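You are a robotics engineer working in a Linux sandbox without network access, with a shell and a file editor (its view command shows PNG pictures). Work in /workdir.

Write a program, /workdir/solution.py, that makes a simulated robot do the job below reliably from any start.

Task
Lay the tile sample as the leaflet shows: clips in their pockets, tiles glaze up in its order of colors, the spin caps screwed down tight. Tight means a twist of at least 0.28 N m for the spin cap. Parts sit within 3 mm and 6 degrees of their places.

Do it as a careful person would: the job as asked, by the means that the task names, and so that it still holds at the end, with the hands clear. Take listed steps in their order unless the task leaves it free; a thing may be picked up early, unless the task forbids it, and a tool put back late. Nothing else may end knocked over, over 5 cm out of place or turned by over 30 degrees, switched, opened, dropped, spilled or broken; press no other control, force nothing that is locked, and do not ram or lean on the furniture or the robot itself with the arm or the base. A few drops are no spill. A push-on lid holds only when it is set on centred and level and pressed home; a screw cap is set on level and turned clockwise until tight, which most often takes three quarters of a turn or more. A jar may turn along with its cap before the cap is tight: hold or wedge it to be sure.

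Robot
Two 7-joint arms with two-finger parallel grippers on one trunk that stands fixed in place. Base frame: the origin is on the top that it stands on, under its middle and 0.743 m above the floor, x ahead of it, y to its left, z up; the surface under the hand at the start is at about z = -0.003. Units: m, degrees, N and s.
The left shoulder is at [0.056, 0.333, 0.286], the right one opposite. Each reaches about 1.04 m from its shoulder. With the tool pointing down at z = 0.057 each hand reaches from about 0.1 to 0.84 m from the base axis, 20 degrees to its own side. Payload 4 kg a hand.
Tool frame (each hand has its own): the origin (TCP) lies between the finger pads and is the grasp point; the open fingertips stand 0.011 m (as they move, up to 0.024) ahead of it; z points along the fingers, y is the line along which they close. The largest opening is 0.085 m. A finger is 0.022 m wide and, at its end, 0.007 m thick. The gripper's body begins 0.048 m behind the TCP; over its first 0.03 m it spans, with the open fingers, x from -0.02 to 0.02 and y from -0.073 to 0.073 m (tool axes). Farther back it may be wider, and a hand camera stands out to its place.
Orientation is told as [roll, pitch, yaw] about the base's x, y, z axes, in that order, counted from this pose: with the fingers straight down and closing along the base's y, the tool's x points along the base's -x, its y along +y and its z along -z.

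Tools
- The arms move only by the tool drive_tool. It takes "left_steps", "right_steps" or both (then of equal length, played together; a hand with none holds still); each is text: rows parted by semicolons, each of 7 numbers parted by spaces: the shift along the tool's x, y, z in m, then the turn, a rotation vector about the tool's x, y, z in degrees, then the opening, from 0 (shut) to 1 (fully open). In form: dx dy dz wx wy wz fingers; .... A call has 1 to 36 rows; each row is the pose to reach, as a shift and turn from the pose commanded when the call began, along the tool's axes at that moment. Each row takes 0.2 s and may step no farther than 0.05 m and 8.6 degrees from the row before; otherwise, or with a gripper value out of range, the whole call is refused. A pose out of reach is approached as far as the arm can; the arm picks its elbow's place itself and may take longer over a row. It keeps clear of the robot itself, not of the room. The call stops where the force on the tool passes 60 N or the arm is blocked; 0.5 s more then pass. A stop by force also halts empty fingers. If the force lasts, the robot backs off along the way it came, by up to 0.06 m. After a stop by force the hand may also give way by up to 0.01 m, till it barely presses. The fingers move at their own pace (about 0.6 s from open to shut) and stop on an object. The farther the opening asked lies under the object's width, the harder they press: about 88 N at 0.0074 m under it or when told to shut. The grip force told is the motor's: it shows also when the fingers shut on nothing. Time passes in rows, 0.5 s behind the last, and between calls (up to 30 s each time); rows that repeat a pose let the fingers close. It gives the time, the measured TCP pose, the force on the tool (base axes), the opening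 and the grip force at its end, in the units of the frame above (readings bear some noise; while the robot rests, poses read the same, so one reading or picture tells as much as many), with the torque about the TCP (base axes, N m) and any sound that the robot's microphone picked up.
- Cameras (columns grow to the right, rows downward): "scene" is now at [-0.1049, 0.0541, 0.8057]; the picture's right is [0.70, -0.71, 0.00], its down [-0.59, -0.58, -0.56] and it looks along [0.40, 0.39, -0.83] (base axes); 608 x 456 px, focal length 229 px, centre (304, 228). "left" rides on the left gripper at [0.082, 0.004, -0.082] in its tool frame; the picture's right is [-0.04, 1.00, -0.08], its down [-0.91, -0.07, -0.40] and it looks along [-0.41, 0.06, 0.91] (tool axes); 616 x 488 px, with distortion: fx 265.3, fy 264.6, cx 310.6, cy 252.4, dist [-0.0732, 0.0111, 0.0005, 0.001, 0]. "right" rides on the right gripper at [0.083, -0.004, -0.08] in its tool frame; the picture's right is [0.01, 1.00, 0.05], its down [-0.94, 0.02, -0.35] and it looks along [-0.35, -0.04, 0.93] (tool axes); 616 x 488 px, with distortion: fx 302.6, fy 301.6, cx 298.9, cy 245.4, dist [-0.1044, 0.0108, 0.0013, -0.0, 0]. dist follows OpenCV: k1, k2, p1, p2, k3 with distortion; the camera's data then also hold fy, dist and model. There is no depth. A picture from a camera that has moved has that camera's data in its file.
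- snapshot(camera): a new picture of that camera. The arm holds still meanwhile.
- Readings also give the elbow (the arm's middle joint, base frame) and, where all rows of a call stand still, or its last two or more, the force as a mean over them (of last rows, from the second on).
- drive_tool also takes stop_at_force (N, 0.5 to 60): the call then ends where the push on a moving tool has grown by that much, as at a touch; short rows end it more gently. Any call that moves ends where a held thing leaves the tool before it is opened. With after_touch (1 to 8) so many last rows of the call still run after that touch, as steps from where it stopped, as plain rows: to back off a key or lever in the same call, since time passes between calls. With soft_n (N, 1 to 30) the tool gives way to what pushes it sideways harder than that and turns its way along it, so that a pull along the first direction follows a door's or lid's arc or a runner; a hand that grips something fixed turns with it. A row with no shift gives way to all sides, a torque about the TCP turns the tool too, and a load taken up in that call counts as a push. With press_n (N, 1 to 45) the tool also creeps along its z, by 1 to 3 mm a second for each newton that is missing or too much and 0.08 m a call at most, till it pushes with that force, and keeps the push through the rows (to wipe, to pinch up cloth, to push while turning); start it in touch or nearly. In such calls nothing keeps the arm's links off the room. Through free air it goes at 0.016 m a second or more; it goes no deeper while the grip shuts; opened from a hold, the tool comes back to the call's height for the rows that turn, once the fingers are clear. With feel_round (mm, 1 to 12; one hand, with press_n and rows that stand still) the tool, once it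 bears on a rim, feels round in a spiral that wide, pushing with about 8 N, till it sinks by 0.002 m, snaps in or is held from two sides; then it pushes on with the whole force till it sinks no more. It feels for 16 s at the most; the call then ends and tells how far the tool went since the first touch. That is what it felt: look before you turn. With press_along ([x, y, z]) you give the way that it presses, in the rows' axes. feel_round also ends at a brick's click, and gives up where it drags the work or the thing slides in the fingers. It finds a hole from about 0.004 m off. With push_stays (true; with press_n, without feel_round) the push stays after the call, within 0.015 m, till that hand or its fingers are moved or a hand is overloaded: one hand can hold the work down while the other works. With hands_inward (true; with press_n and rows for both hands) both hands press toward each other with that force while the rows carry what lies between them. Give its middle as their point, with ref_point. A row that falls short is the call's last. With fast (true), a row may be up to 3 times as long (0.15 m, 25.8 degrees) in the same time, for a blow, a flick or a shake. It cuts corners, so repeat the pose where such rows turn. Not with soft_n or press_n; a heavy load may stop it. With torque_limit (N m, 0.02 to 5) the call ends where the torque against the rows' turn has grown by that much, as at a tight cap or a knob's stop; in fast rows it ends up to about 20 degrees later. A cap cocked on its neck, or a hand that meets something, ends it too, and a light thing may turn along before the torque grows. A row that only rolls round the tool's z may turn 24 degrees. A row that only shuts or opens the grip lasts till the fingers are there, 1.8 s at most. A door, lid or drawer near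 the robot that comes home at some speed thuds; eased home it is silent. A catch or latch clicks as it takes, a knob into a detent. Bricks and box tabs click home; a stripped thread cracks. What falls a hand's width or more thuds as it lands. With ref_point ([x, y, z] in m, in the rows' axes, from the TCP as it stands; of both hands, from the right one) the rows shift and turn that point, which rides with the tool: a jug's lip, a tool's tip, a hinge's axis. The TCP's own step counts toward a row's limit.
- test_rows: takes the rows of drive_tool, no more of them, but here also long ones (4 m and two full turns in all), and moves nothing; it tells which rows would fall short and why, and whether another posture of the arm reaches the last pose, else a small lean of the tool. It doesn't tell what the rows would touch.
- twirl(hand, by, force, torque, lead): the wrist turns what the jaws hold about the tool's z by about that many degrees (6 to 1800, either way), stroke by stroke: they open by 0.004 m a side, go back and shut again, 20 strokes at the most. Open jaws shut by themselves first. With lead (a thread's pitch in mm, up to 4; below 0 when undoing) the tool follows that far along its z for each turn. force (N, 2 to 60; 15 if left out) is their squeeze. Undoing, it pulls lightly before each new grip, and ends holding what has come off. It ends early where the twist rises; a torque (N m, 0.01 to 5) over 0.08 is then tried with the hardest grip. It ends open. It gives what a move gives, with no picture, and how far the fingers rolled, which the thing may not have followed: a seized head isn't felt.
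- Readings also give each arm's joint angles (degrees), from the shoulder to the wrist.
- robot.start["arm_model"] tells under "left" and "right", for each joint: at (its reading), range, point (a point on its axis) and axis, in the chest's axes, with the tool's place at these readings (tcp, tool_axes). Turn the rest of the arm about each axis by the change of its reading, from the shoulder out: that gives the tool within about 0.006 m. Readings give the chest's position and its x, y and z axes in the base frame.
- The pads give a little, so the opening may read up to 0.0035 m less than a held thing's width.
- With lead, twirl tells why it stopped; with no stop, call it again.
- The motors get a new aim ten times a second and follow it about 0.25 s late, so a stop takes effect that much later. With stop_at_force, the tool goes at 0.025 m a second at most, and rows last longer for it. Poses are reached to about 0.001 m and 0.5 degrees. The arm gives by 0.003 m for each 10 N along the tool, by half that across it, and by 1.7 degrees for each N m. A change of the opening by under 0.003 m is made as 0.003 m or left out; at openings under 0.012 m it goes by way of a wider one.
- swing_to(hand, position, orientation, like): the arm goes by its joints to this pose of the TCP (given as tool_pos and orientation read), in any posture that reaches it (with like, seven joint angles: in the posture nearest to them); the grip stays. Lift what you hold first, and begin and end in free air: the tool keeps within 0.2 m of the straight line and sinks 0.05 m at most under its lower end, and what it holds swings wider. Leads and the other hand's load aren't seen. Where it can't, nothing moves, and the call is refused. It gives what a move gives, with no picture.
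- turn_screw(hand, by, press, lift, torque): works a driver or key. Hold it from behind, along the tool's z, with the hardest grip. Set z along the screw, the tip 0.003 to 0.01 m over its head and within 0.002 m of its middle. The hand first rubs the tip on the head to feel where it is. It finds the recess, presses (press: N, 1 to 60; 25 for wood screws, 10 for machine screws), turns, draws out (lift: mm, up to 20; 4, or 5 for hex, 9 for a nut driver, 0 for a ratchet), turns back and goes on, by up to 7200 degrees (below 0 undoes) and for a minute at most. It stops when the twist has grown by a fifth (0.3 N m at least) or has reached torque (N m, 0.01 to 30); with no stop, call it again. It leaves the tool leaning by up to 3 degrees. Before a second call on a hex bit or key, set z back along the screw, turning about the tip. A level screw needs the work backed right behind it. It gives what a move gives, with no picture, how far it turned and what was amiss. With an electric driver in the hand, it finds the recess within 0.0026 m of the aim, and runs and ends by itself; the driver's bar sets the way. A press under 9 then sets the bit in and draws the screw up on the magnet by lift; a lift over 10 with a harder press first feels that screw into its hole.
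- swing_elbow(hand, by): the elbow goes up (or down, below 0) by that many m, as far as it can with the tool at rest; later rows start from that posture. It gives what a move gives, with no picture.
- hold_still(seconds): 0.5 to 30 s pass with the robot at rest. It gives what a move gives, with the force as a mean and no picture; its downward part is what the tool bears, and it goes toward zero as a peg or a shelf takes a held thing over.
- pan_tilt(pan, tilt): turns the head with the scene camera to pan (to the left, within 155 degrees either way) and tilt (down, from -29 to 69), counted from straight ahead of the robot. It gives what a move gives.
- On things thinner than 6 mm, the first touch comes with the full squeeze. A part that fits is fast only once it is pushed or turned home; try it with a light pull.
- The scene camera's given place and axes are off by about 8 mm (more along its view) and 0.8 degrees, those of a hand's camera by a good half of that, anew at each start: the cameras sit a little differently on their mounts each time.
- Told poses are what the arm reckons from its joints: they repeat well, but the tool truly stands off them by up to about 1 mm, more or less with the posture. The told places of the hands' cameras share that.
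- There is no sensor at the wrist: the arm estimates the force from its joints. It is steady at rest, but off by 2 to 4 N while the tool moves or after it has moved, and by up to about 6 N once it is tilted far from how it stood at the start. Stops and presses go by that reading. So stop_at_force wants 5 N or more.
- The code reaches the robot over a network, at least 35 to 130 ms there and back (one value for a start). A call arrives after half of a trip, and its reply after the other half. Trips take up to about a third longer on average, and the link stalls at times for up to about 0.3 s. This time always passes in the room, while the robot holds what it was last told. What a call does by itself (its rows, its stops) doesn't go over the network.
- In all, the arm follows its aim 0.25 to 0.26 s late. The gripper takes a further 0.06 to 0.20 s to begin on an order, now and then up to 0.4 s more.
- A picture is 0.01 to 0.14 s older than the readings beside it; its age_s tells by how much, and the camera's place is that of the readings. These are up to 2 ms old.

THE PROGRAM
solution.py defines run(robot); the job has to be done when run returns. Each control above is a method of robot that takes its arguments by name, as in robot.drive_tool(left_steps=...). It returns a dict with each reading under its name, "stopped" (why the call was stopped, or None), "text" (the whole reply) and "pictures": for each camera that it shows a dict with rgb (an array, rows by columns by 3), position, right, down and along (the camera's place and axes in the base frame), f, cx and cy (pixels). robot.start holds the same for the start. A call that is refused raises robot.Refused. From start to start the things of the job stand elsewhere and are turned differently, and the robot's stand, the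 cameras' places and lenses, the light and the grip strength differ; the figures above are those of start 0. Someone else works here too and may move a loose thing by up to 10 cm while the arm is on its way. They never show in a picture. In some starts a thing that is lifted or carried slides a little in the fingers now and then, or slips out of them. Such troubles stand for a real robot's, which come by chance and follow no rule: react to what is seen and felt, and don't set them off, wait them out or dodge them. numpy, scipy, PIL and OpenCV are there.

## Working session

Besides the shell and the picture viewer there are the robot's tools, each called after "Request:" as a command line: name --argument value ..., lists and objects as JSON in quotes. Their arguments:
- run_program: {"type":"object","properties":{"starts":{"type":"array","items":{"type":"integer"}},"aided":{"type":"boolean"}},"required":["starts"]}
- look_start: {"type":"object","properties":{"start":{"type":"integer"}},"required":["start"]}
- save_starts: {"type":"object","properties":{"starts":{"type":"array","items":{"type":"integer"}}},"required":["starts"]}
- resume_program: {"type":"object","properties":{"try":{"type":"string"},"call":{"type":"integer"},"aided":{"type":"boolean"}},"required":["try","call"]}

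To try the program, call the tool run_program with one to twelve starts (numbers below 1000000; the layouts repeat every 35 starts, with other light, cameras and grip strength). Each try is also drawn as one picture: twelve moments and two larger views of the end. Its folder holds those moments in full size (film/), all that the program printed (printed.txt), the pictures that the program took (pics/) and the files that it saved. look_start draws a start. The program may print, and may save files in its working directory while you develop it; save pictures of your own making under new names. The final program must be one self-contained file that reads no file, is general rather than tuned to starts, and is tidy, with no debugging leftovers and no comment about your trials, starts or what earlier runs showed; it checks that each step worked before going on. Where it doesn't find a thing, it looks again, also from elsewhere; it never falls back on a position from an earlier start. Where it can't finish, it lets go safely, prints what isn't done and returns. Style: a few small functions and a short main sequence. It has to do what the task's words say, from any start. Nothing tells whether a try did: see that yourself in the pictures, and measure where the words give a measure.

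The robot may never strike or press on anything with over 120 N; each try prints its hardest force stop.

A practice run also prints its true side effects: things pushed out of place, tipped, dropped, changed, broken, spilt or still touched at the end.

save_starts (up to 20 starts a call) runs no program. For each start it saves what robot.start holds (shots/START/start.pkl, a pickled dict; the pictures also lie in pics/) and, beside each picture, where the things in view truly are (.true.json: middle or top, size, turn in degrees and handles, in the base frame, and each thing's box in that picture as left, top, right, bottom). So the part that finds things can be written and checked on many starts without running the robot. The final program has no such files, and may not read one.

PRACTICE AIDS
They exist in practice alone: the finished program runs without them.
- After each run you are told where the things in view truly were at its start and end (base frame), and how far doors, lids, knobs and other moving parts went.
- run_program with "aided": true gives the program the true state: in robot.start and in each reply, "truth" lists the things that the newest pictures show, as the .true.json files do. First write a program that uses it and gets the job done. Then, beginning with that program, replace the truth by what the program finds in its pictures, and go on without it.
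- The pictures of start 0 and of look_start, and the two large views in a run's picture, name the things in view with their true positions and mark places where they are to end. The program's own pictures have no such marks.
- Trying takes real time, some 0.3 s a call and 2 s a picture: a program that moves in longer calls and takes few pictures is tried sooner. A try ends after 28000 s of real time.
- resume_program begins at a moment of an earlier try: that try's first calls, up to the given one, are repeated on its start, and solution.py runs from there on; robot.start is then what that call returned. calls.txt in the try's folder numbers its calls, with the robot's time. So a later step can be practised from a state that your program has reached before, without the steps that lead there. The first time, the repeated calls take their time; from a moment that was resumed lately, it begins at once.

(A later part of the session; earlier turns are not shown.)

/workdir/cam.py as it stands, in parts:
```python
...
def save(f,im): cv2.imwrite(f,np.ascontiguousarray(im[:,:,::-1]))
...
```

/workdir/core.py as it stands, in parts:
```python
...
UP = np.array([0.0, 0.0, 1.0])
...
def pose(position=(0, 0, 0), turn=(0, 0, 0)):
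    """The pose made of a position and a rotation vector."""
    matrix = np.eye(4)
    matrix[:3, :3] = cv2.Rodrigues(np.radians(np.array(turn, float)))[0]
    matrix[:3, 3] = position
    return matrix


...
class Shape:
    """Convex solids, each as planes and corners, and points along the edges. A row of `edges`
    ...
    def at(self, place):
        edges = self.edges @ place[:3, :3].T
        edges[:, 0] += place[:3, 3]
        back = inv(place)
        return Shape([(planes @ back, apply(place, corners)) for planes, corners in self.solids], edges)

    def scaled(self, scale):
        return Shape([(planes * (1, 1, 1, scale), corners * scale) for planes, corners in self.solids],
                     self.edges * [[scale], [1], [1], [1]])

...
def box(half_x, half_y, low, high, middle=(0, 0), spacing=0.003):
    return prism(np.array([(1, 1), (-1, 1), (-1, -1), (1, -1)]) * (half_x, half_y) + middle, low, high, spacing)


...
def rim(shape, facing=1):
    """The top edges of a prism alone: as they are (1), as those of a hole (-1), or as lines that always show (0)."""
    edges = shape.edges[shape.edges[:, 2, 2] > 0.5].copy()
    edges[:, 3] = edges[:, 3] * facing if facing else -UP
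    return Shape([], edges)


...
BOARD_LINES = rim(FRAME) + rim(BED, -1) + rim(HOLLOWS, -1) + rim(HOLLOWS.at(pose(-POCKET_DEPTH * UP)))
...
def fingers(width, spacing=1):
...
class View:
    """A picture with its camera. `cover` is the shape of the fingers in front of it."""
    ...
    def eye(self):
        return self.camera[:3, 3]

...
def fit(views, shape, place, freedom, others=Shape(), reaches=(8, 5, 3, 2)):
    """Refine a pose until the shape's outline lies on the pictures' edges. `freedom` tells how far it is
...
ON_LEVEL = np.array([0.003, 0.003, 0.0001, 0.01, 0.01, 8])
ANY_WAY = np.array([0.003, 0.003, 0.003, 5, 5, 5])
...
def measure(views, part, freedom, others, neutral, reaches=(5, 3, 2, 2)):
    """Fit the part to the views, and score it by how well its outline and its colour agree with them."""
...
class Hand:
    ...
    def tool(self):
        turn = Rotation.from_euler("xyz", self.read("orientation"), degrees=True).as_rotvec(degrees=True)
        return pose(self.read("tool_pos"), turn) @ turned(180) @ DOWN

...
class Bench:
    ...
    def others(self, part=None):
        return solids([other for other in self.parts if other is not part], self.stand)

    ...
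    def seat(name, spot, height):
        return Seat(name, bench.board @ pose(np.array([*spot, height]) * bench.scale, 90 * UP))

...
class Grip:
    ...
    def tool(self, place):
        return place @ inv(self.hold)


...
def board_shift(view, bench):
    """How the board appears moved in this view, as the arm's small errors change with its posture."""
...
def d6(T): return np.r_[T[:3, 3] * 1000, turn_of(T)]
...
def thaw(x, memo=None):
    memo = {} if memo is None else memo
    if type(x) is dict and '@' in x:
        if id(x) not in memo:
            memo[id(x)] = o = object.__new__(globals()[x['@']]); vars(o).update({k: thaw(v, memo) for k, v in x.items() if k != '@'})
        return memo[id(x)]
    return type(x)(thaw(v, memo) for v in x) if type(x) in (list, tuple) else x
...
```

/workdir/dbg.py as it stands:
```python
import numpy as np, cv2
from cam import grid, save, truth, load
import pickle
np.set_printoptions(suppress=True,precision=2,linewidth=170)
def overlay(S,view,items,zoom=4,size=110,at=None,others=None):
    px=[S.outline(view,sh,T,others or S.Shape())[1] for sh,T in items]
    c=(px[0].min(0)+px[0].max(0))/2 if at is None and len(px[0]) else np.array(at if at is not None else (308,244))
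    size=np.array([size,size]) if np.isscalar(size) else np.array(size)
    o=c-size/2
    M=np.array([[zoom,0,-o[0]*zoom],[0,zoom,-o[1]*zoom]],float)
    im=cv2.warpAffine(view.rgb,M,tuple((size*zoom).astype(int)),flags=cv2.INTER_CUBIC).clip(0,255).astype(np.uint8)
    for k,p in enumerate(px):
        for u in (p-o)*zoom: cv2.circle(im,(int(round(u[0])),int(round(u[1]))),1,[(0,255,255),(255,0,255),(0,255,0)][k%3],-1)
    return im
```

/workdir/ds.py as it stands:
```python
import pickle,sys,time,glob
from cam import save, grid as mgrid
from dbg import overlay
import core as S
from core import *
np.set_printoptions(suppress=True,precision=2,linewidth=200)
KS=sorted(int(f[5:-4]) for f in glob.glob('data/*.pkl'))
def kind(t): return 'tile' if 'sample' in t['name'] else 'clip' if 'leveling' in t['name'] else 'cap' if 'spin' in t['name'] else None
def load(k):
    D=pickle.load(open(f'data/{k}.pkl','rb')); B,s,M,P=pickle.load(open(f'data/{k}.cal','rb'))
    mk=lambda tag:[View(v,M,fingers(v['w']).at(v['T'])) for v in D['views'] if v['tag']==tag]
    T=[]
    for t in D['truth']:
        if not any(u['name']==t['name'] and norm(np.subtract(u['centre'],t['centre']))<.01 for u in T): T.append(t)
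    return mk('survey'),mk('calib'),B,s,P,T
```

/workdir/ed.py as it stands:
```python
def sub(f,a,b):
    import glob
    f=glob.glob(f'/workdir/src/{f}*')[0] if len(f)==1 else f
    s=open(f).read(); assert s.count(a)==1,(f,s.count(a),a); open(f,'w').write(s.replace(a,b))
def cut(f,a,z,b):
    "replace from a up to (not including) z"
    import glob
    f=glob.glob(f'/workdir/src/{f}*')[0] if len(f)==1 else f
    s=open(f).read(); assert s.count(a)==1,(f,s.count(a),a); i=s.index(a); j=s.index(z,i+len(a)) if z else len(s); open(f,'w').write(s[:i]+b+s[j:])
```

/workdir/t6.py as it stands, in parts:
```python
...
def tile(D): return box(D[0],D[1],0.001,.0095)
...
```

View /workdir/runs/021_start9/film.png

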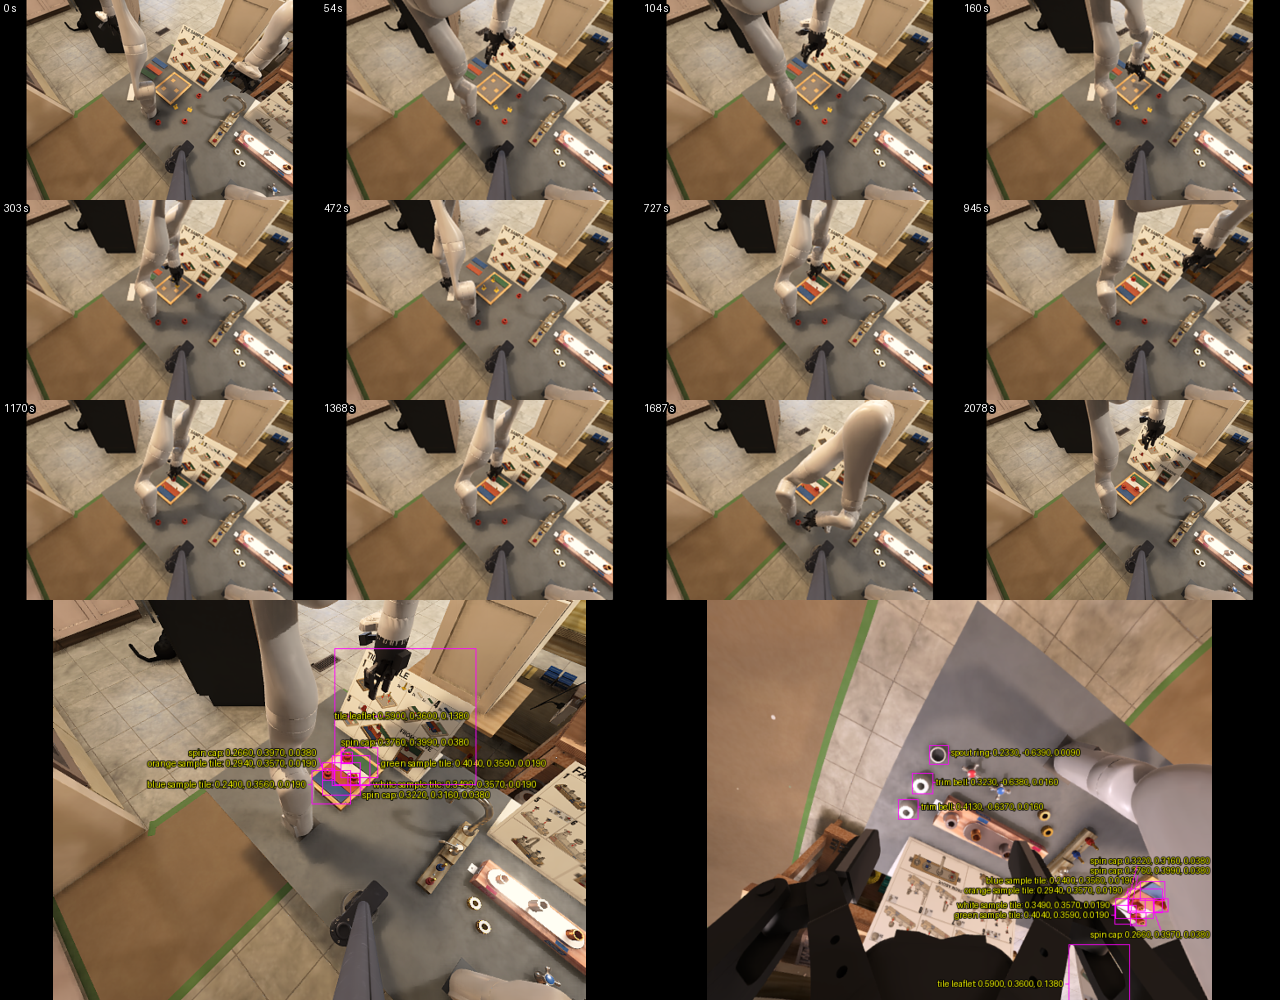

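```bash
cd /workdir && grep "^laid.*tile" runs/021_start9/printed.txt | head -8; ls runs/021_start9/pics | wc -l; ls runs/021_start9/pics | sed -n '95,135p' | tr '\n' ' '; cat runs/021_start9/pics/$(ls runs/021_start9/pics | grep json | sed -n 60p); grep -n snapshot runs/021_start9/calls.txt | awk '$2>400 && $2<580' | tr '\n' ';'
```

```text
laid green tile 0.83 [1.2 -0.3 -2.4 1.5 0.8 0.0]
laid white tile 1.0 [2.4 0.3 -2.8 0.1 -1.6 1.2]
laid orange tile 0.96 [0.5 0.4 -0.6 0.9 0.2 -0.0]
laid blue tile 0.78 [-0.4 -0.7 -2.2 1.0 2.4 0.8]
laid green tile 0.84 [1.0 -0.2 -1.9 1.4 0.9 0.0]
laid white tile 1.0 [2.1 0.3 -2.8 -0.0 -1.7 1.1]
laid orange tile 0.97 [0.6 0.6 -0.8 1.0 0.2 -0.2]
laid blue tile 0.77 [-0.5 -0.6 -2.4 1.3 2.3 0.8]
472
109_left.json 109_left.png 1101_left.json 1101_left.png 1110_left.json 1110_left.png 1119_left.json 1119_left.png 1128_left.json 1128_left.png 1137_left.json 1137_left.png 1146_left.json 1146_left.png 114_left.json 114_left.png 1155_left.json 1155_left.png 1165_left.json 1165_left.png 1174_left.json 1174_left.png 117_left.json 117_left.png 1183_left.json 1183_left.png 1192_left.json 1192_left.png 1201_left.json 1201_left.png 120_left.json 120_left.png 1210_left.json 1210_left.png 1219_left.json 1219_left.png 1228_left.json 1228_left.png 1242_left.json 1242_left.png 1248_left.json {"position": [0.3914, 0.4804, 0.1361], "right": [0.946, -0.3233, 0.0253], "down": [-0.3077, -0.8704, 0.3844], "along": [-0.1023, -0.3714, -0.9228], "f": 282.5, "cx": 295.8, "cy": 248.8, "fy": 282.9, "dist": [-0.0863, 0.0222, 0.0005, -0.0012, 0], "model": "radial", "age_s": 0.117}304:304 405.0 s snapshot;310:310 411.0 s snapshot;317:317 416.6 s snapshot;330:330 429.4 s snapshot;335:335 437.1 s snapshot;348:348 451.1 s snapshot;354:354 459.2 s snapshot;360:360 464.1 s snapshot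;376:376 479.0 s snapshot;381:381 488.7 s snapshot;389:389 498.4 s snapshot;395:395 506.8 s snapshot;402:402 512.4 s snapshot;409:409 520.6 s snapshot;414:414 527.0 s snapshot;425:425 539.1 s snapshot;431:431 547.1 s snapshot;435:435 550.4 s snapshot;444:444 560.2 s snapshot;449:449 567.6 s snapshot;458:458 578.0 s snapshot;
```

```bash
cd /workdir && cat > rp.py <<'E'
from ds import *
import json,os
from PIL import Image
class Run:
    def __init__(s,d):
        s.d=glob.glob(f'/workdir/runs/{d}*')[0]; s.cps=sorted(glob.glob(s.d+'/cp_*.pkl'),key=lambda f:float(f.split('cp_')[1][:-4]))
        s.calls=[l.split() for l in open(s.d+'/calls.txt') if l[0].isdigit()]
        s.snaps=[(int(c[0]),float(c[1])) for c in s.calls if c[3]=='snapshot' and os.path.exists(f'{s.d}/pics/{int(c[0]):03d}_left.png')]
        s.looks=None
        if os.path.exists(s.d+'/looks.txt'): s.looks=np.loadtxt(s.d+'/looks.txt',ndmin=2)
        if s.cps:
            h,b=s.cp(0); n=[n for n,t in s.snaps if t<=h.reply['clock']+.5][-1]
            s.mount=h.mount; s.off=inv(h.tool)@View(s.pic(n)).told
        else: s.mount=np.eye(4)
    def cp(s,t):
        f=[f for f in s.cps if float(f.split('cp_')[1][:-4])<=t] or s.cps[:1]
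        return thaw(pickle.load(open(f[-1],'rb')))
    def pic(s,n):
        p=json.load(open(f'{s.d}/pics/{n:03d}_left.json')); p['rgb']=np.array(Image.open(f'{s.d}/pics/{n:03d}_left.png').convert('RGB')); return p
    def view(s,n,w=.02):
        p=s.pic(n)
        if s.looks is not None:
            l=s.looks[[a for a,_ in s.snaps].index(n)]; T,w=l[2:18].reshape(4,4),l[1]
        else: T=View(p).told@inv(s.off)
        v=View(p,s.mount,fingers(w).at(T)); v.tool=T; v.hold=l[18:].reshape(4,4) if s.looks is not None else None; return v
    def between(s,a,b): return [n for n,t in s.snaps if a<=t<=b]
E
cat > t16.py <<'E'
from rp import *
R=Run('021'); h,b=R.cp(450.5); p=[p for p in b.parts if p.name=='white tile'][0]
ims=[]
v=R.view(354,.057); p=measure([v],p,ON_LEVEL,b.others(p),b.neutral); ims.append(overlay(S,v,[(p.shape,p.place)],zoom=1.3,size=(616,488),at=(308,244)))
hold=inv(v.tool@pose(.035*UP))@p.place
for n in(360,376):
    v=R.view(n,.051); ims.append(overlay(S,v,[(p.shape,v.tool@hold)],zoom=1.3,size=(616,488),at=(308,244)))
v=R.view(381,.056); ims.append(overlay(S,v,[(p.shape,b.seats[4].place),(BOARD_LINES.scaled(b.scale),b.board)],zoom=1.3,size=(616,488),at=(308,244)))
save('v/a.png',mgrid(ims,2))
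E
python t16.py
```

```text
Traceback (most recent call last):
  File "/workdir/t16.py", line 4, in <module>
    v=R.view(354,.057); p=measure([v],p,ON_LEVEL,b.others(p),b.neutral); ims.append(overlay(S,v,[(p.shape,p.place)],zoom=1.3,size=(616,488),at=(308,244)))
  File "/workdir/rp.py", line 21, in view
    p=s.pic(n)
  File "/workdir/rp.py", line 19, in pic
    p=json.load(open(f'{s.d}/pics/{n:03d}_left.json')); p['rgb']=np.array(Image.open(f'{s.d}/pics/{n:03d}_left.png').convert('RGB')); return p
                ~~~~^^^^^^^^^^^^^^^^^^^^^^^^^^^^^^^^^
FileNotFoundError: [Errno 2] No such file or directory: '/workdir/runs/021_start9/pics/354_left.json'
```

View /workdir/v/a.png

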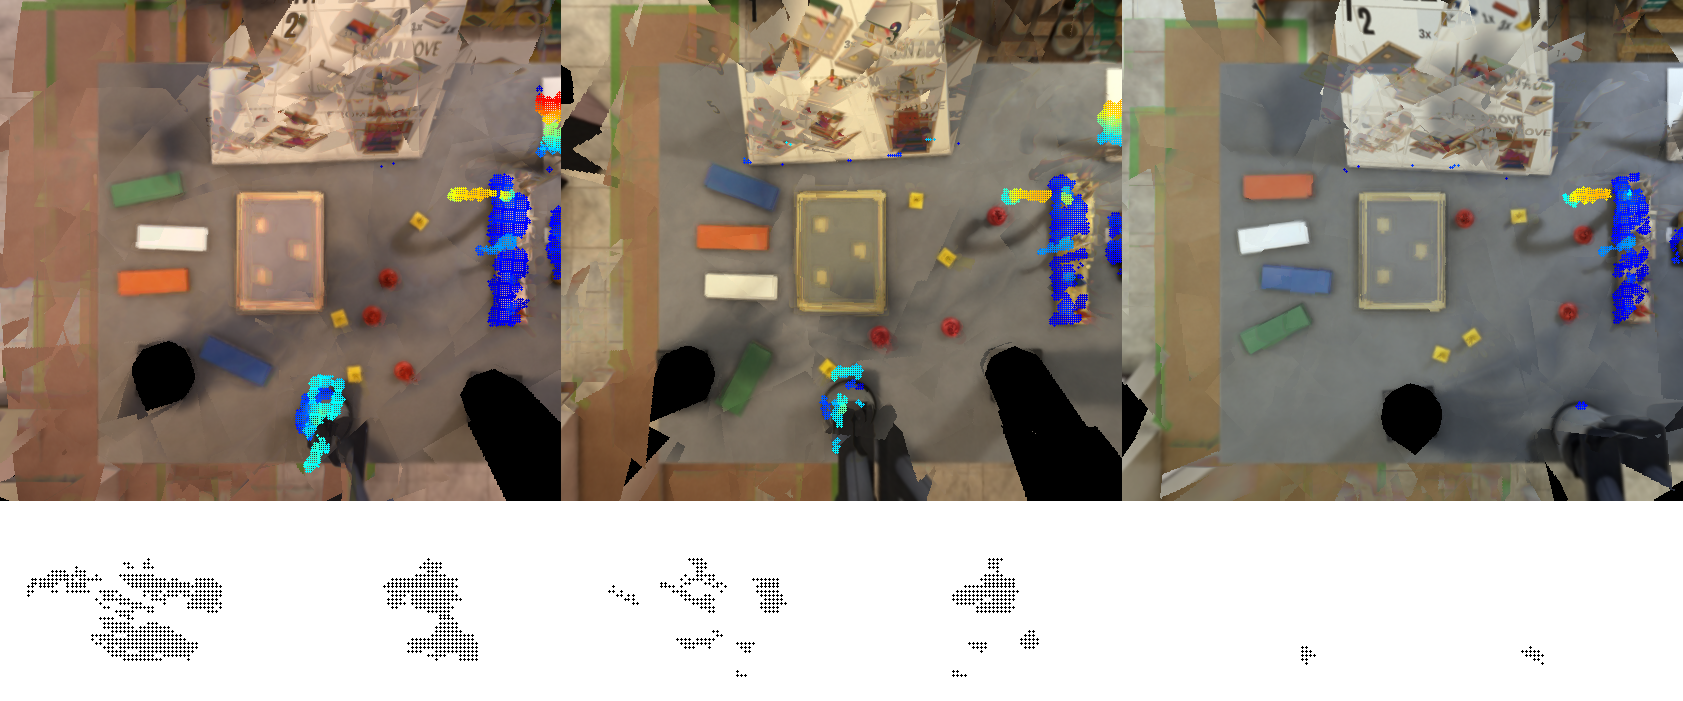

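```bash
cd /workdir && ls runs/021_start9/pics | grep png | sed 's/_left.png//' | sort -n | sed -n 40,85p | tr '\n' ' '; echo; grep snapshot runs/021_start9/calls.txt | cut -d' ' -f1 | sed -n 37,82p | tr '\n' ' '; grep -c snapshot runs/021_start9/calls.txt; sed -n 1,12p runs/021_start9/calls.txt; ls runs/021_start9/pics | sort -n | head -12
```

```text
142 147 151 156 160 165 169 174 178 185 192 200 206 231 239 245 258 264 291 297 305 315 320 338 344 351 365 370 384 390 396 413 418 427 433 440 447 453 464 470 474 484 489 498 505 510 
124 128 132 136 140 144 148 152 156 162 168 176 181 204 212 217 230 235 260 266 274 283 288 304 310 317 330 335 348 354 360 376 381 389 395 402 409 414 425 431 435 444 449 458 464 469 233
1 2.2 s drive_tool
2 11.4 s swing_to
3 11.6 s snapshot
4 24.4 s swing_to
5 24.5 s test_rows
6 26.2 s drive_tool
7 27.3 s hold_still
8 27.4 s snapshot
9 28.2 s drive_tool
10 29.2 s hold_still
11 29.3 s snapshot
12 30.1 s drive_tool
000_left.json
000_left.png
000_right.json
000_right.png
000_scene.json
000_scene.png
004_scene.json
004_scene.png
010_left.json
010_left.png
013_left.json
013_left.png
```

```bash
cd /workdir && python - <<'E'
from ed import *
cut('rp.py',"        s.snaps=","        s.looks=None","""        ns=sorted(int(os.path.basename(f).split('_')[0]) for f in glob.glob(s.d+'/pics/*_left.png'))[1:]
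        s.snaps=list(zip(ns,[float(c[1]) for c in s.calls if c[3]=='snapshot'][-len(ns):]))
""")
sub('t16.py',"ims=[]","ims=[]; N=R.between(450,490)")
sub('t16.py',"(354,","(N[1],"); sub('t16.py',"(360,376)"," N[2:4]"); sub('t16.py',"(381,","(N[4],")
E
python t16.py
```

```text
(no output)
```

View /workdir/v/a.png

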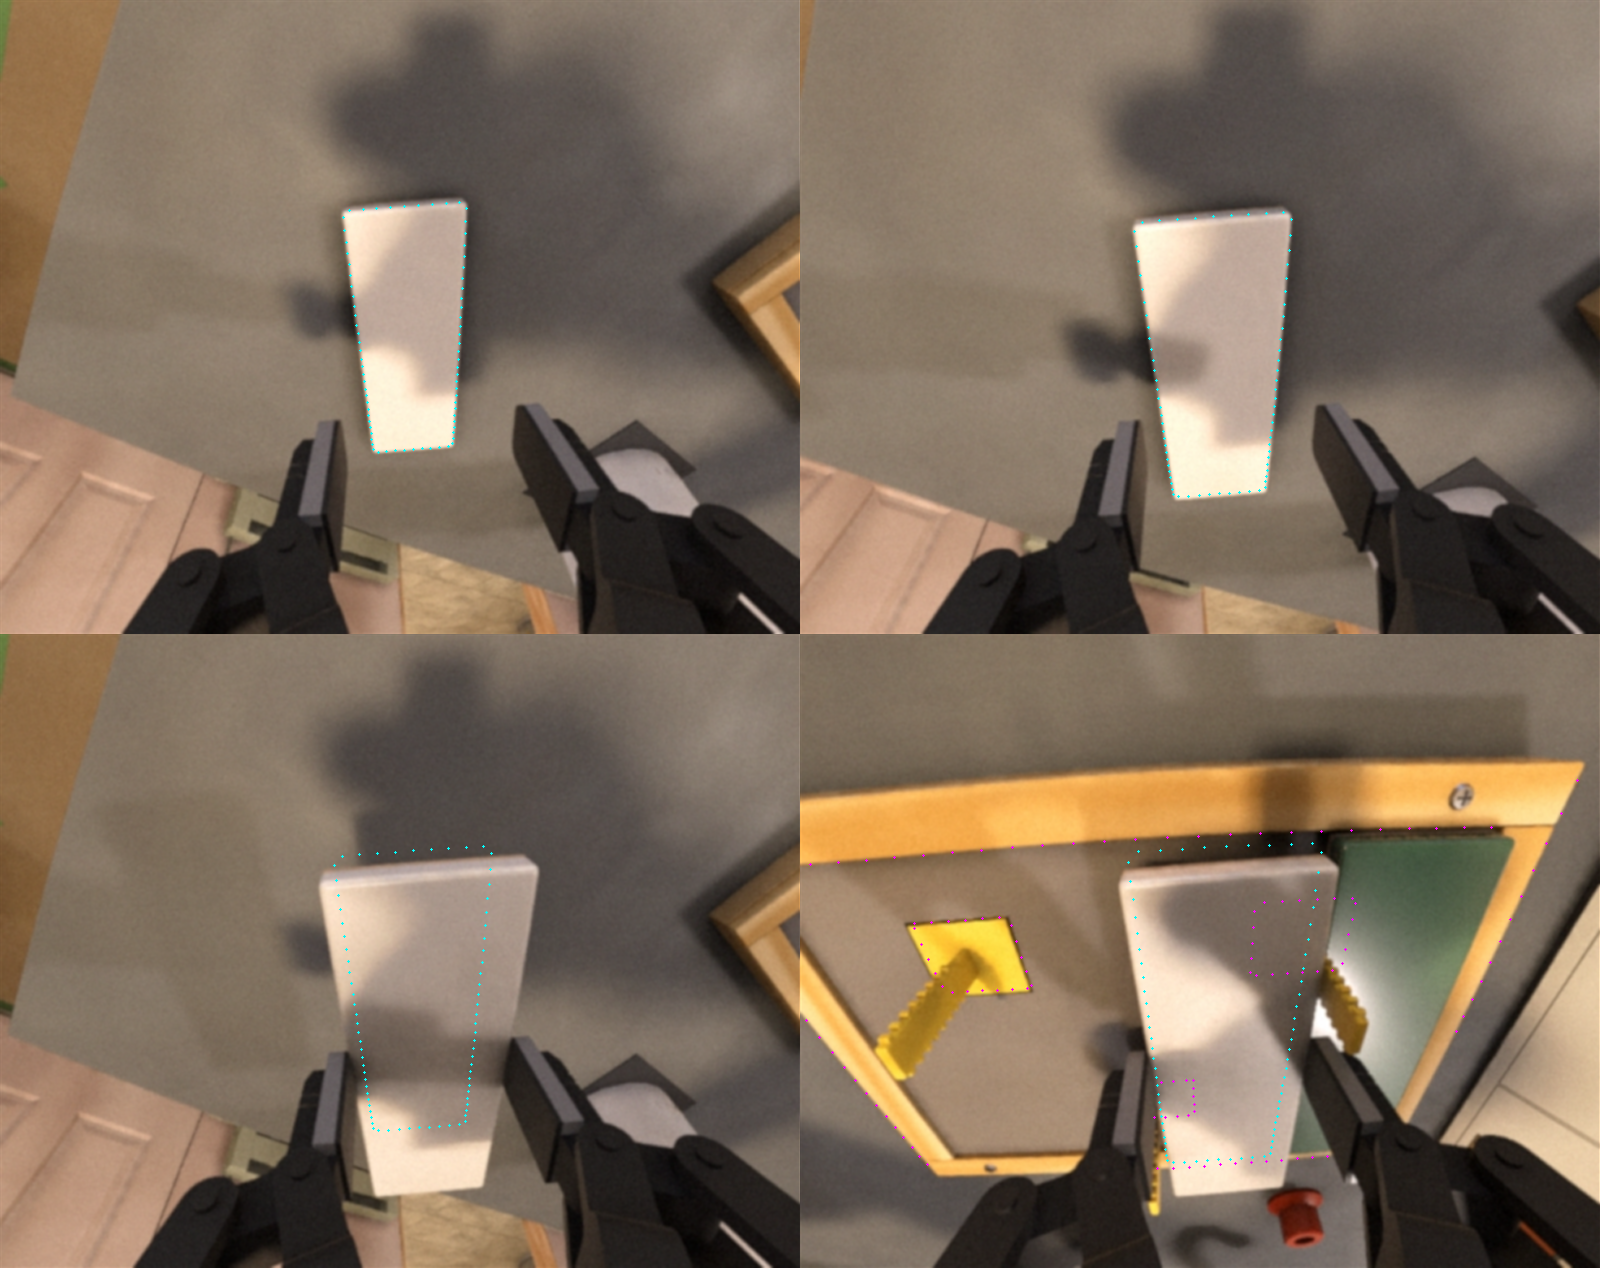

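```bash
cd /workdir && python - <<'E'
from ed import *
sub('rp.py',"[-len(ns):]","[len(glob.glob(s.d+'/pics/*_scene.png'))-1:]")
E
cat > t16.py <<'E'
from rp import *
R=Run('021'); ims=[]; print(len(R.snaps),R.snaps[-3:])
for k,t in zip((3,4,5,6),(404.95,451.15,498.35,539.05)):
    h,b=R.cp(t); seat=b.seats[k]; p=[p for p in b.parts if p.name==seat.name][0]; N=R.between(t-.5,t+60); s=b.scale
    BOX=box(.075,.025,.0005,.0093,spacing=.005); BOX=(BOX+Shape([],np.tile(BOX.edges[abs(BOX.edges[:,1,1])>.5],(2,1,1)))).scaled(s)
    v=R.view(N[1],.057); p=measure([v],p,ON_LEVEL,b.others(p),b.neutral)
    hold=inv(v.tool@pose(.035*UP))@p.place
    A,q=fit([v],BOX,p.place,ON_LEVEL); print(p.name,'table box',d6(inv(p.place)@A),q)
    for n in N[2:4]:
        v=R.view(n,.051); A,q=fit([v],BOX,v.tool@hold,np.array((0.004, 0.0003, 0.004, 0.3, 8, 0.3)),b.others(p),(12,8,5,3,2)); print('  held',d6(inv(v.tool@hold)@A),q)
    ims.append(overlay(S,v,[(BOX,A)],zoom=1.5,size=(260,330)))
    v=R.view(N[4],.056); G=board_shift(v,b)@seat.place
    for sh in (p.shape,rim(BOX)):
        A,q=fit([v],sh,G,ANY_WAY/1.5,b.others(p),(6,4,3,2)); print('  after',d6(inv(G)@A),q)
    ims.append(overlay(S,v,[(p.shape,G)],zoom=1.5*1.5,size=(260/1.5,330/1.5)))
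save('v/a.png',mgrid(ims[::2]+ims[1::2],4))
E
python t16.py
```

```text
232 [(1709, 2068.6), (1713, 2072.9), (1717, 2077.5)]
green tile table box [-0.91  0.01 -0.06  0.   -0.   -0.39] 0.7666666666666667
  held [-1.52 -0.41  2.66 -0.01 -1.51  0.  ] 0.525
  held [-1.17  0.48  8.73 -0.04  1.53 -0.05] 0.2072072072072072
  board 0.75 [-0.2 -0.2 -0.2 0.0 -0.0 0.0]
  after [ 0.99  2.75  0.39  1.37  4.7  -0.9 ] 0.42990654205607476
  after [ 0.09  2.17  1.07 -0.78  1.86 -1.42] 0.24705882352941178
white tile table box [-1.17 -0.03 -0.05  0.   -0.   -0.03] 0.925
  held [-2.01 -0.19 -0.08  0.08  0.57  0.25] 1.0
  held [-2.88  0.46 19.14 -0.08 -6.15  0.2 ] 0.2972972972972973
  board 0.7 [-0.1 0.3 -0.1 -0.0 -0.1 0.0]
  after [-1.24  0.96  1.56 -2.62 -2.01  1.11] 0.35135135135135137
  after [-0.03  1.05  0.53 -0.4  -0.67  1.38] 0.26744186046511625
orange tile table box [-2.84 -0.09 -0.06  0.   -0.    0.01] 0.75
  held [-2.09 -0.51 -3.08  0.01  0.39 -0.36] 0.9333333333333333
  held [13.1   0.61 17.86 -0.06 -0.6   0.21] 0.10810810810810811
  board 0.64 [-0.1 -0.1 0.0 -0.0 -0.0 -0.0]
  after [ 0.    3.78  0.09 -0.69  1.21 -1.64] 0.19626168224299065
  after [ 0.1   3.25  1.09 -0.9  -0.42 -1.95] 0.24705882352941178
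blue tile table box [-1.2  -0.33 -0.    0.    0.   -0.05] 0.8833333333333333
  held [-4.75 -0.41 -2.58  0.16  0.44  0.12] 0.9666666666666667
  held [ 1.   -0.01 -0.03 -0.01 -2.64  0.06] 0.08333333333333333
  board 0.78 [-0.2 -0.2 -0.2 -0.0 -0.0 -0.0]
  after [ 0.59  1.93 -0.88 -1.48 -1.45 -1.55] 0.11818181818181818
  after [ 0.    2.56  0.75 -0.54 -2.43  0.87] 0.3023255813953488
```

View /workdir/v/a.png

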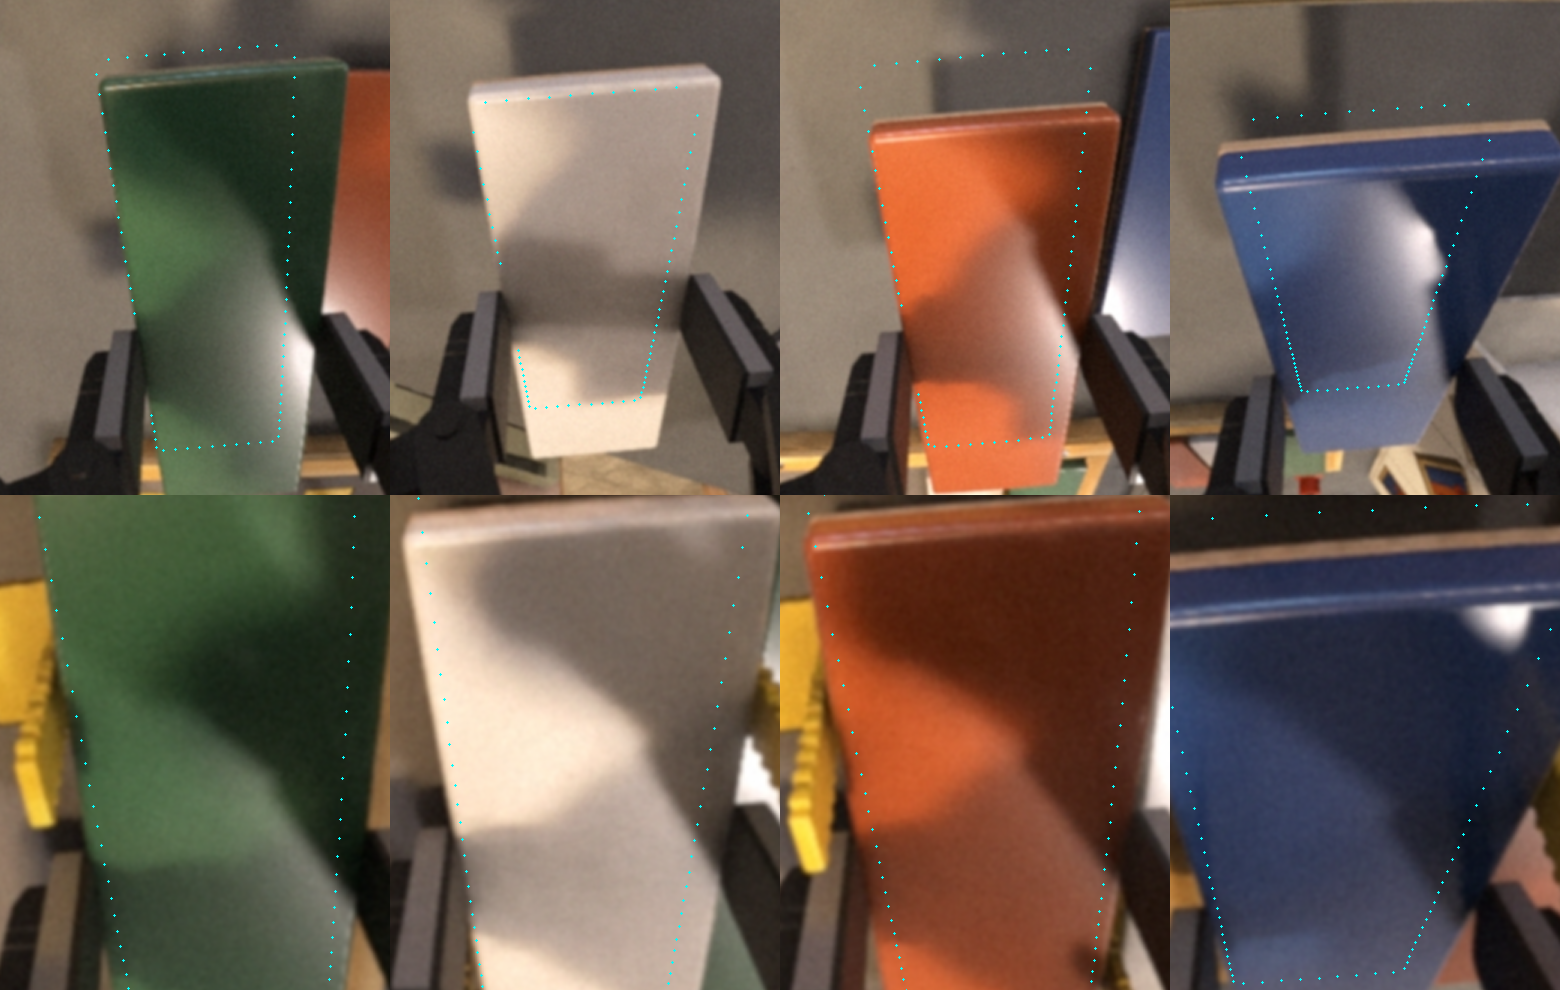

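```bash
cd /workdir && sed -i 's/between(t-.5/between(t+.5/' t16.py && python t16.py; cp v/a.png v/b.png; cat > t17.py <<'E'
from rp import *
ims=[]
for r,t,xy in (('021',175.45,(.274,.143)),('021',272.65,(.218,.228)),('021',343.55,(.183,.476)),('020',170.85,(.435,.078)),('020',245.45,(.204,.195))):
    R=Run(r); h,b=R.cp(t); p=min(b.parts,key=lambda p:norm(p.place[:2,3]-xy)); N=R.between(t+.5,t+60)
    v=R.view(N[1],.015); ims.append(overlay(S,v,[(p.shape,p.place)],zoom=3.2,size=(100,130)))
    A,q=fit([v],p.shape,p.place,ON_LEVEL); D=inv(p.place)@A; print(d6(D),q)
    hold=inv(v.tool@pose(.035*UP))@p.place
    v=R.view(N[2],.003); ims.append(overlay(S,v,[(p.shape,v.tool@hold)],zoom=3.2,size=(100,130)))
save('v/a.png',mgrid(ims[::2]+ims[1::2],5))
E
python t17.py
```

```text
232 [(1709, 2068.6), (1713, 2072.9), (1717, 2077.5)]
green tile table box [-1.36 -0.07 -0.1   0.   -0.   -0.1 ] 0.8416666666666667
  held [ 2.81 -0.71 -2.5   0.05 -0.58 -0.06] 0.5675675675675675
  held [ 2.46 -0.73 -2.11  0.07 -0.3   0.09] 0.782608695652174
  after [ 0.18 -0.79  0.24  0.07  0.24 -0.02] 0.963963963963964
  after [-1.6  -0.99 -1.5   0.02  0.46 -0.07] 1.0
white tile table box [-1.16 -0.05 -0.06  0.   -0.   -0.02] 1.0
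  held [-1.11 -0.32  0.17  0.05 -0.04 -0.2 ] 0.9027777777777778
  held [-1.14 -0.32 -0.11  0.07 -0.15 -0.15] 0.9861111111111112
  board 0.8 [0.1 -0.2 -0.0 0.0 -0.0 0.0]
  after [-2.26 -0.62  3.16 -0.2   1.44  0.41] 0.9732142857142857
  after [-3.74 -0.77  1.8  -0.17  1.75  0.34] 1.0
orange tile table box [-1.55 -0.15 -0.12  0.   -0.   -0.06] 0.925
  held [-2.65 -0.3  -1.    0.04 -0.28  0.08] 0.9864864864864865
  held [-1.85 -0.23 -1.15  0.04  0.03  0.14] 0.9178082191780822
  after [-3.01 -0.07  2.72 -0.47  1.35  0.36] 0.981651376146789
  after [-3.85 -0.23  1.35 -0.66  2.01  0.31] 1.0
blue tile table box [ 0.08 -0.29  0.    0.    0.    0.04] 0.9
  held [-1.23  0.38 -0.97  0.1   0.85 -0.06] 0.9907407407407407
  held [-0.99  0.27 -0.65  0.17  0.89  0.01] 0.9230769230769231
  after [ 0.96 -0.29  1.52 -0.45 -0.9   0.78] 0.8715596330275229
  after [2.93 0.04 1.34 0.07 0.32 0.27] 0.9655172413793104
[-0.78  0.1   0.    0.   -0.   -0.75] 0.9636363636363636
[-1.35 -0.22  0.    0.   -0.    1.13] 1.0
[-2.43  0.04  0.    0.   -0.    0.5 ] 0.9838709677419355
[-1.15 -0.13  0.    0.   -0.    0.01] 0.98
[-1.17 -0.12 -0.   -0.   -0.   -0.13] 0.9833333333333333
```

View /workdir/v/a.png

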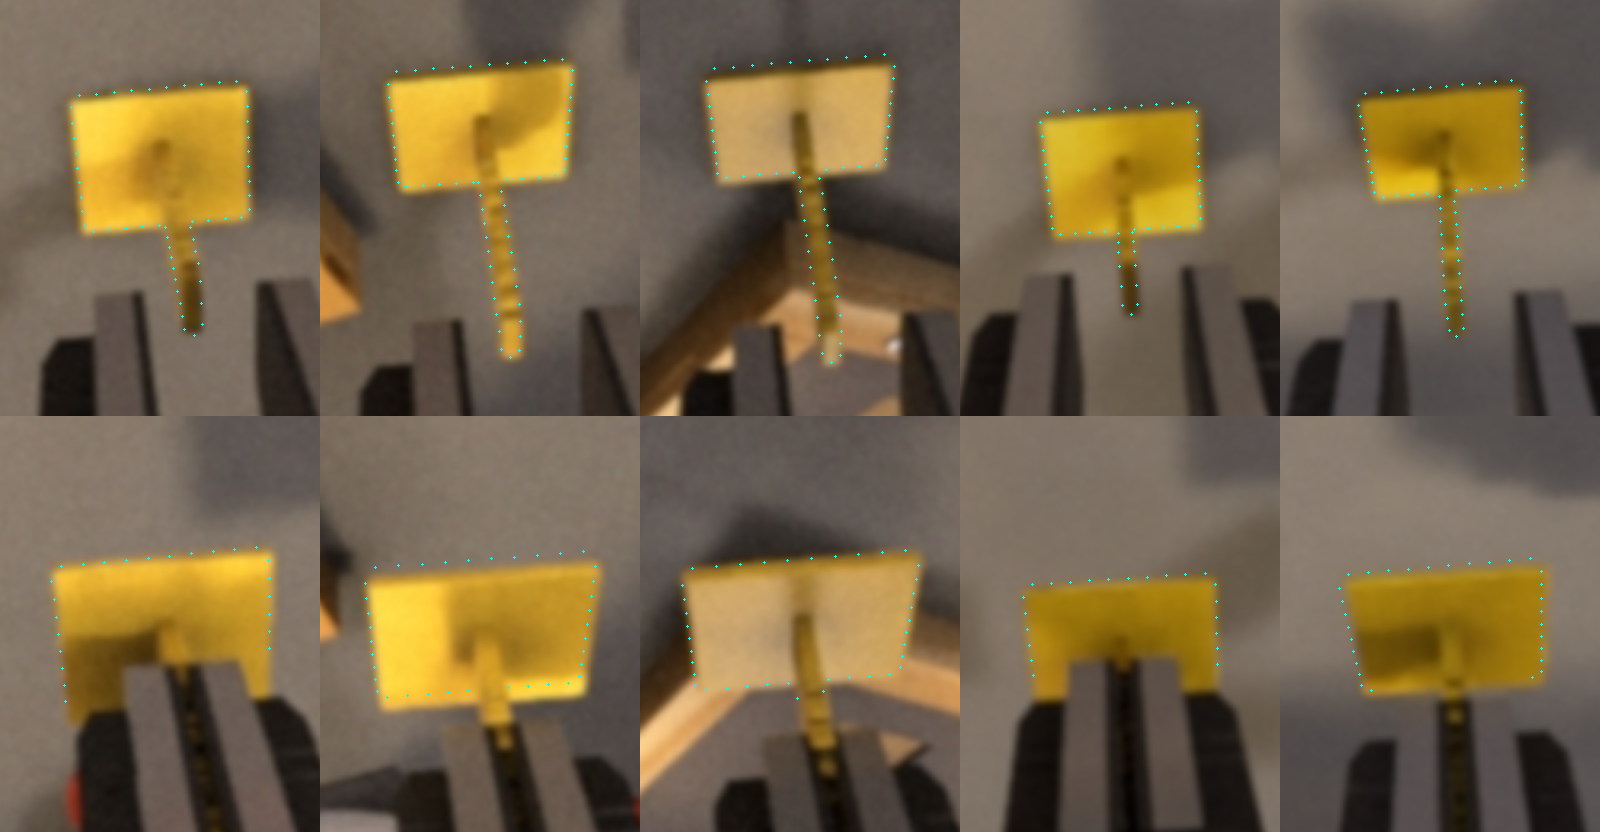

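View /workdir/v/b.png

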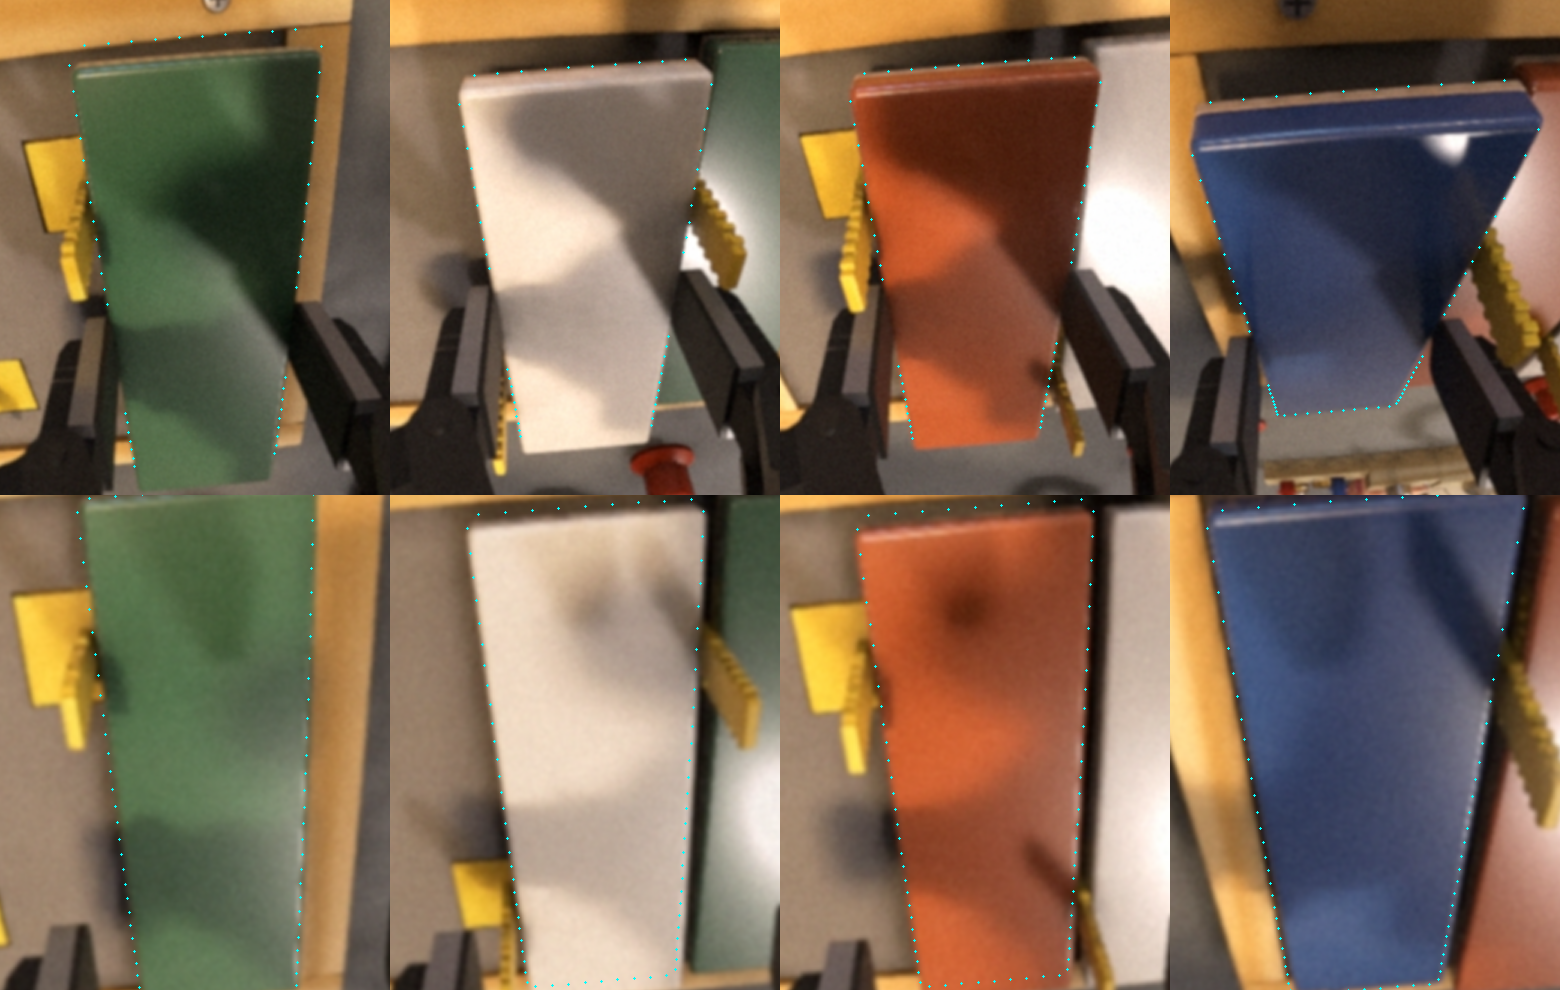

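```bash
cd /workdir && cat > t17.py <<'E'
from rp import *
cases=[]
for r,t,xy,k in (('021',175.45,(.274,.143),0),('021',272.65,(.218,.228),1),('021',343.55,(.183,.476),2),('020',170.85,(.435,.078),0),('020',245.45,(.204,.195),1)):
    R=Run(r); h,b=R.cp(t); p=min(b.parts,key=lambda p:norm(p.place[:2,3]-xy)); N=R.between(t+.5,t+120)
    cases.append((b,p,[R.view(n,.085) for n,_ in R.snaps[:36:3]],R.view(N[1],.015),R.view(N[2],.003),R.view(N[4],.013),k))
for lo,hi,top,bw in((0,1.4,45.5,5.7),(1.6,2,45.5,5.7),(2,2.1,46,5.7),(2.4,2.5,46,5.7),(2.4,2.5,46,5.2),(2.8,2.9,46,5.7)):
    print(lo,hi,top,bw); out=[]
    for b,p,V,v,vh,va,k in cases:
        sh=(box(.014,.016,lo/1e3,hi/1e3)+box(bw/1e3,.00125,hi/1e3,top/1e3)).scaled(b.scale)
        P,q=fit(V,sh,p.place,ON_LEVEL); Z,_=fit(V+[v],sh,p.place,ON_LEVEL*(1,1,30,1,1,1))
        A,q2=fit([v],sh,P,ON_LEVEL)
        G=board_shift(va,b)@b.seats[k].place; C,q3=fit([va],sh,G,ON_LEVEL)
        out.append([d6(inv(P)@A)[0],d6(inv(P)@Z)[2],d6(inv(G)@C)[0]*np.sign(G[:3,0]@va.tool[:3,0]),q2,q3])
    print(*np.array(out).T)
E
python t17.py
```

```text
0 1.4 45.5 5.7
[-0.73 -1.22 -2.24 -1.13 -1.1 ] [1.84 1.57 1.8  1.66 1.1 ] [-1.05 -1.67 -1.93 -0.47 -0.85] [0.96 1.   0.97 0.98 0.98] [0.98 0.98 0.98 0.98 0.98]
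1.6 2 45.5 5.7
[-0.46 -0.43 -0.79 -0.59 -0.4 ] [0.98 0.67 0.71 0.84 0.33] [-0.57 -0.68 -0.82 -0.02  0.02] [0.98 1.   0.98 1.   1.  ] [1. 1. 1. 1. 1.]
2 2.1 46 5.7
[-0.35 -0.2  -0.43 -0.44 -0.23] [0.72 0.42 0.47 0.65 0.11] [-0.46 -0.5  -0.63  0.07  0.2 ] [0.82 0.95 0.96 0.95 0.95] [0.95 0.99 0.95 0.93 1.  ]
2.4 2.5 46 5.7
[-0.2   0.12  0.   -0.24 -0.03] [ 0.36  0.1   0.12  0.32 -0.19] [-0.27 -0.22 -0.3   0.23  0.46] [0.82 0.95 0.97 0.95 0.93] [0.96 1.   0.96 0.93 1.  ]
2.4 2.5 46 5.2
[-0.19  0.12 -0.01 -0.27 -0.02] [ 0.38  0.11  0.13  0.33 -0.18] [-0.26 -0.21 -0.31  0.23  0.46] [0.86 0.97 0.99 0.95 0.97] [0.97 0.97 0.97 0.93 1.  ]
2.8 2.9 46 5.7
[-0.06  0.4   0.44 -0.04  0.18] [ 0.01 -0.23 -0.21 -0.04 -0.5 ] [-0.09  0.08  0.    0.4   0.73] [0.85 0.95 0.97 0.95 0.93] [0.96 1.   0.96 0.92 1.  ]
```

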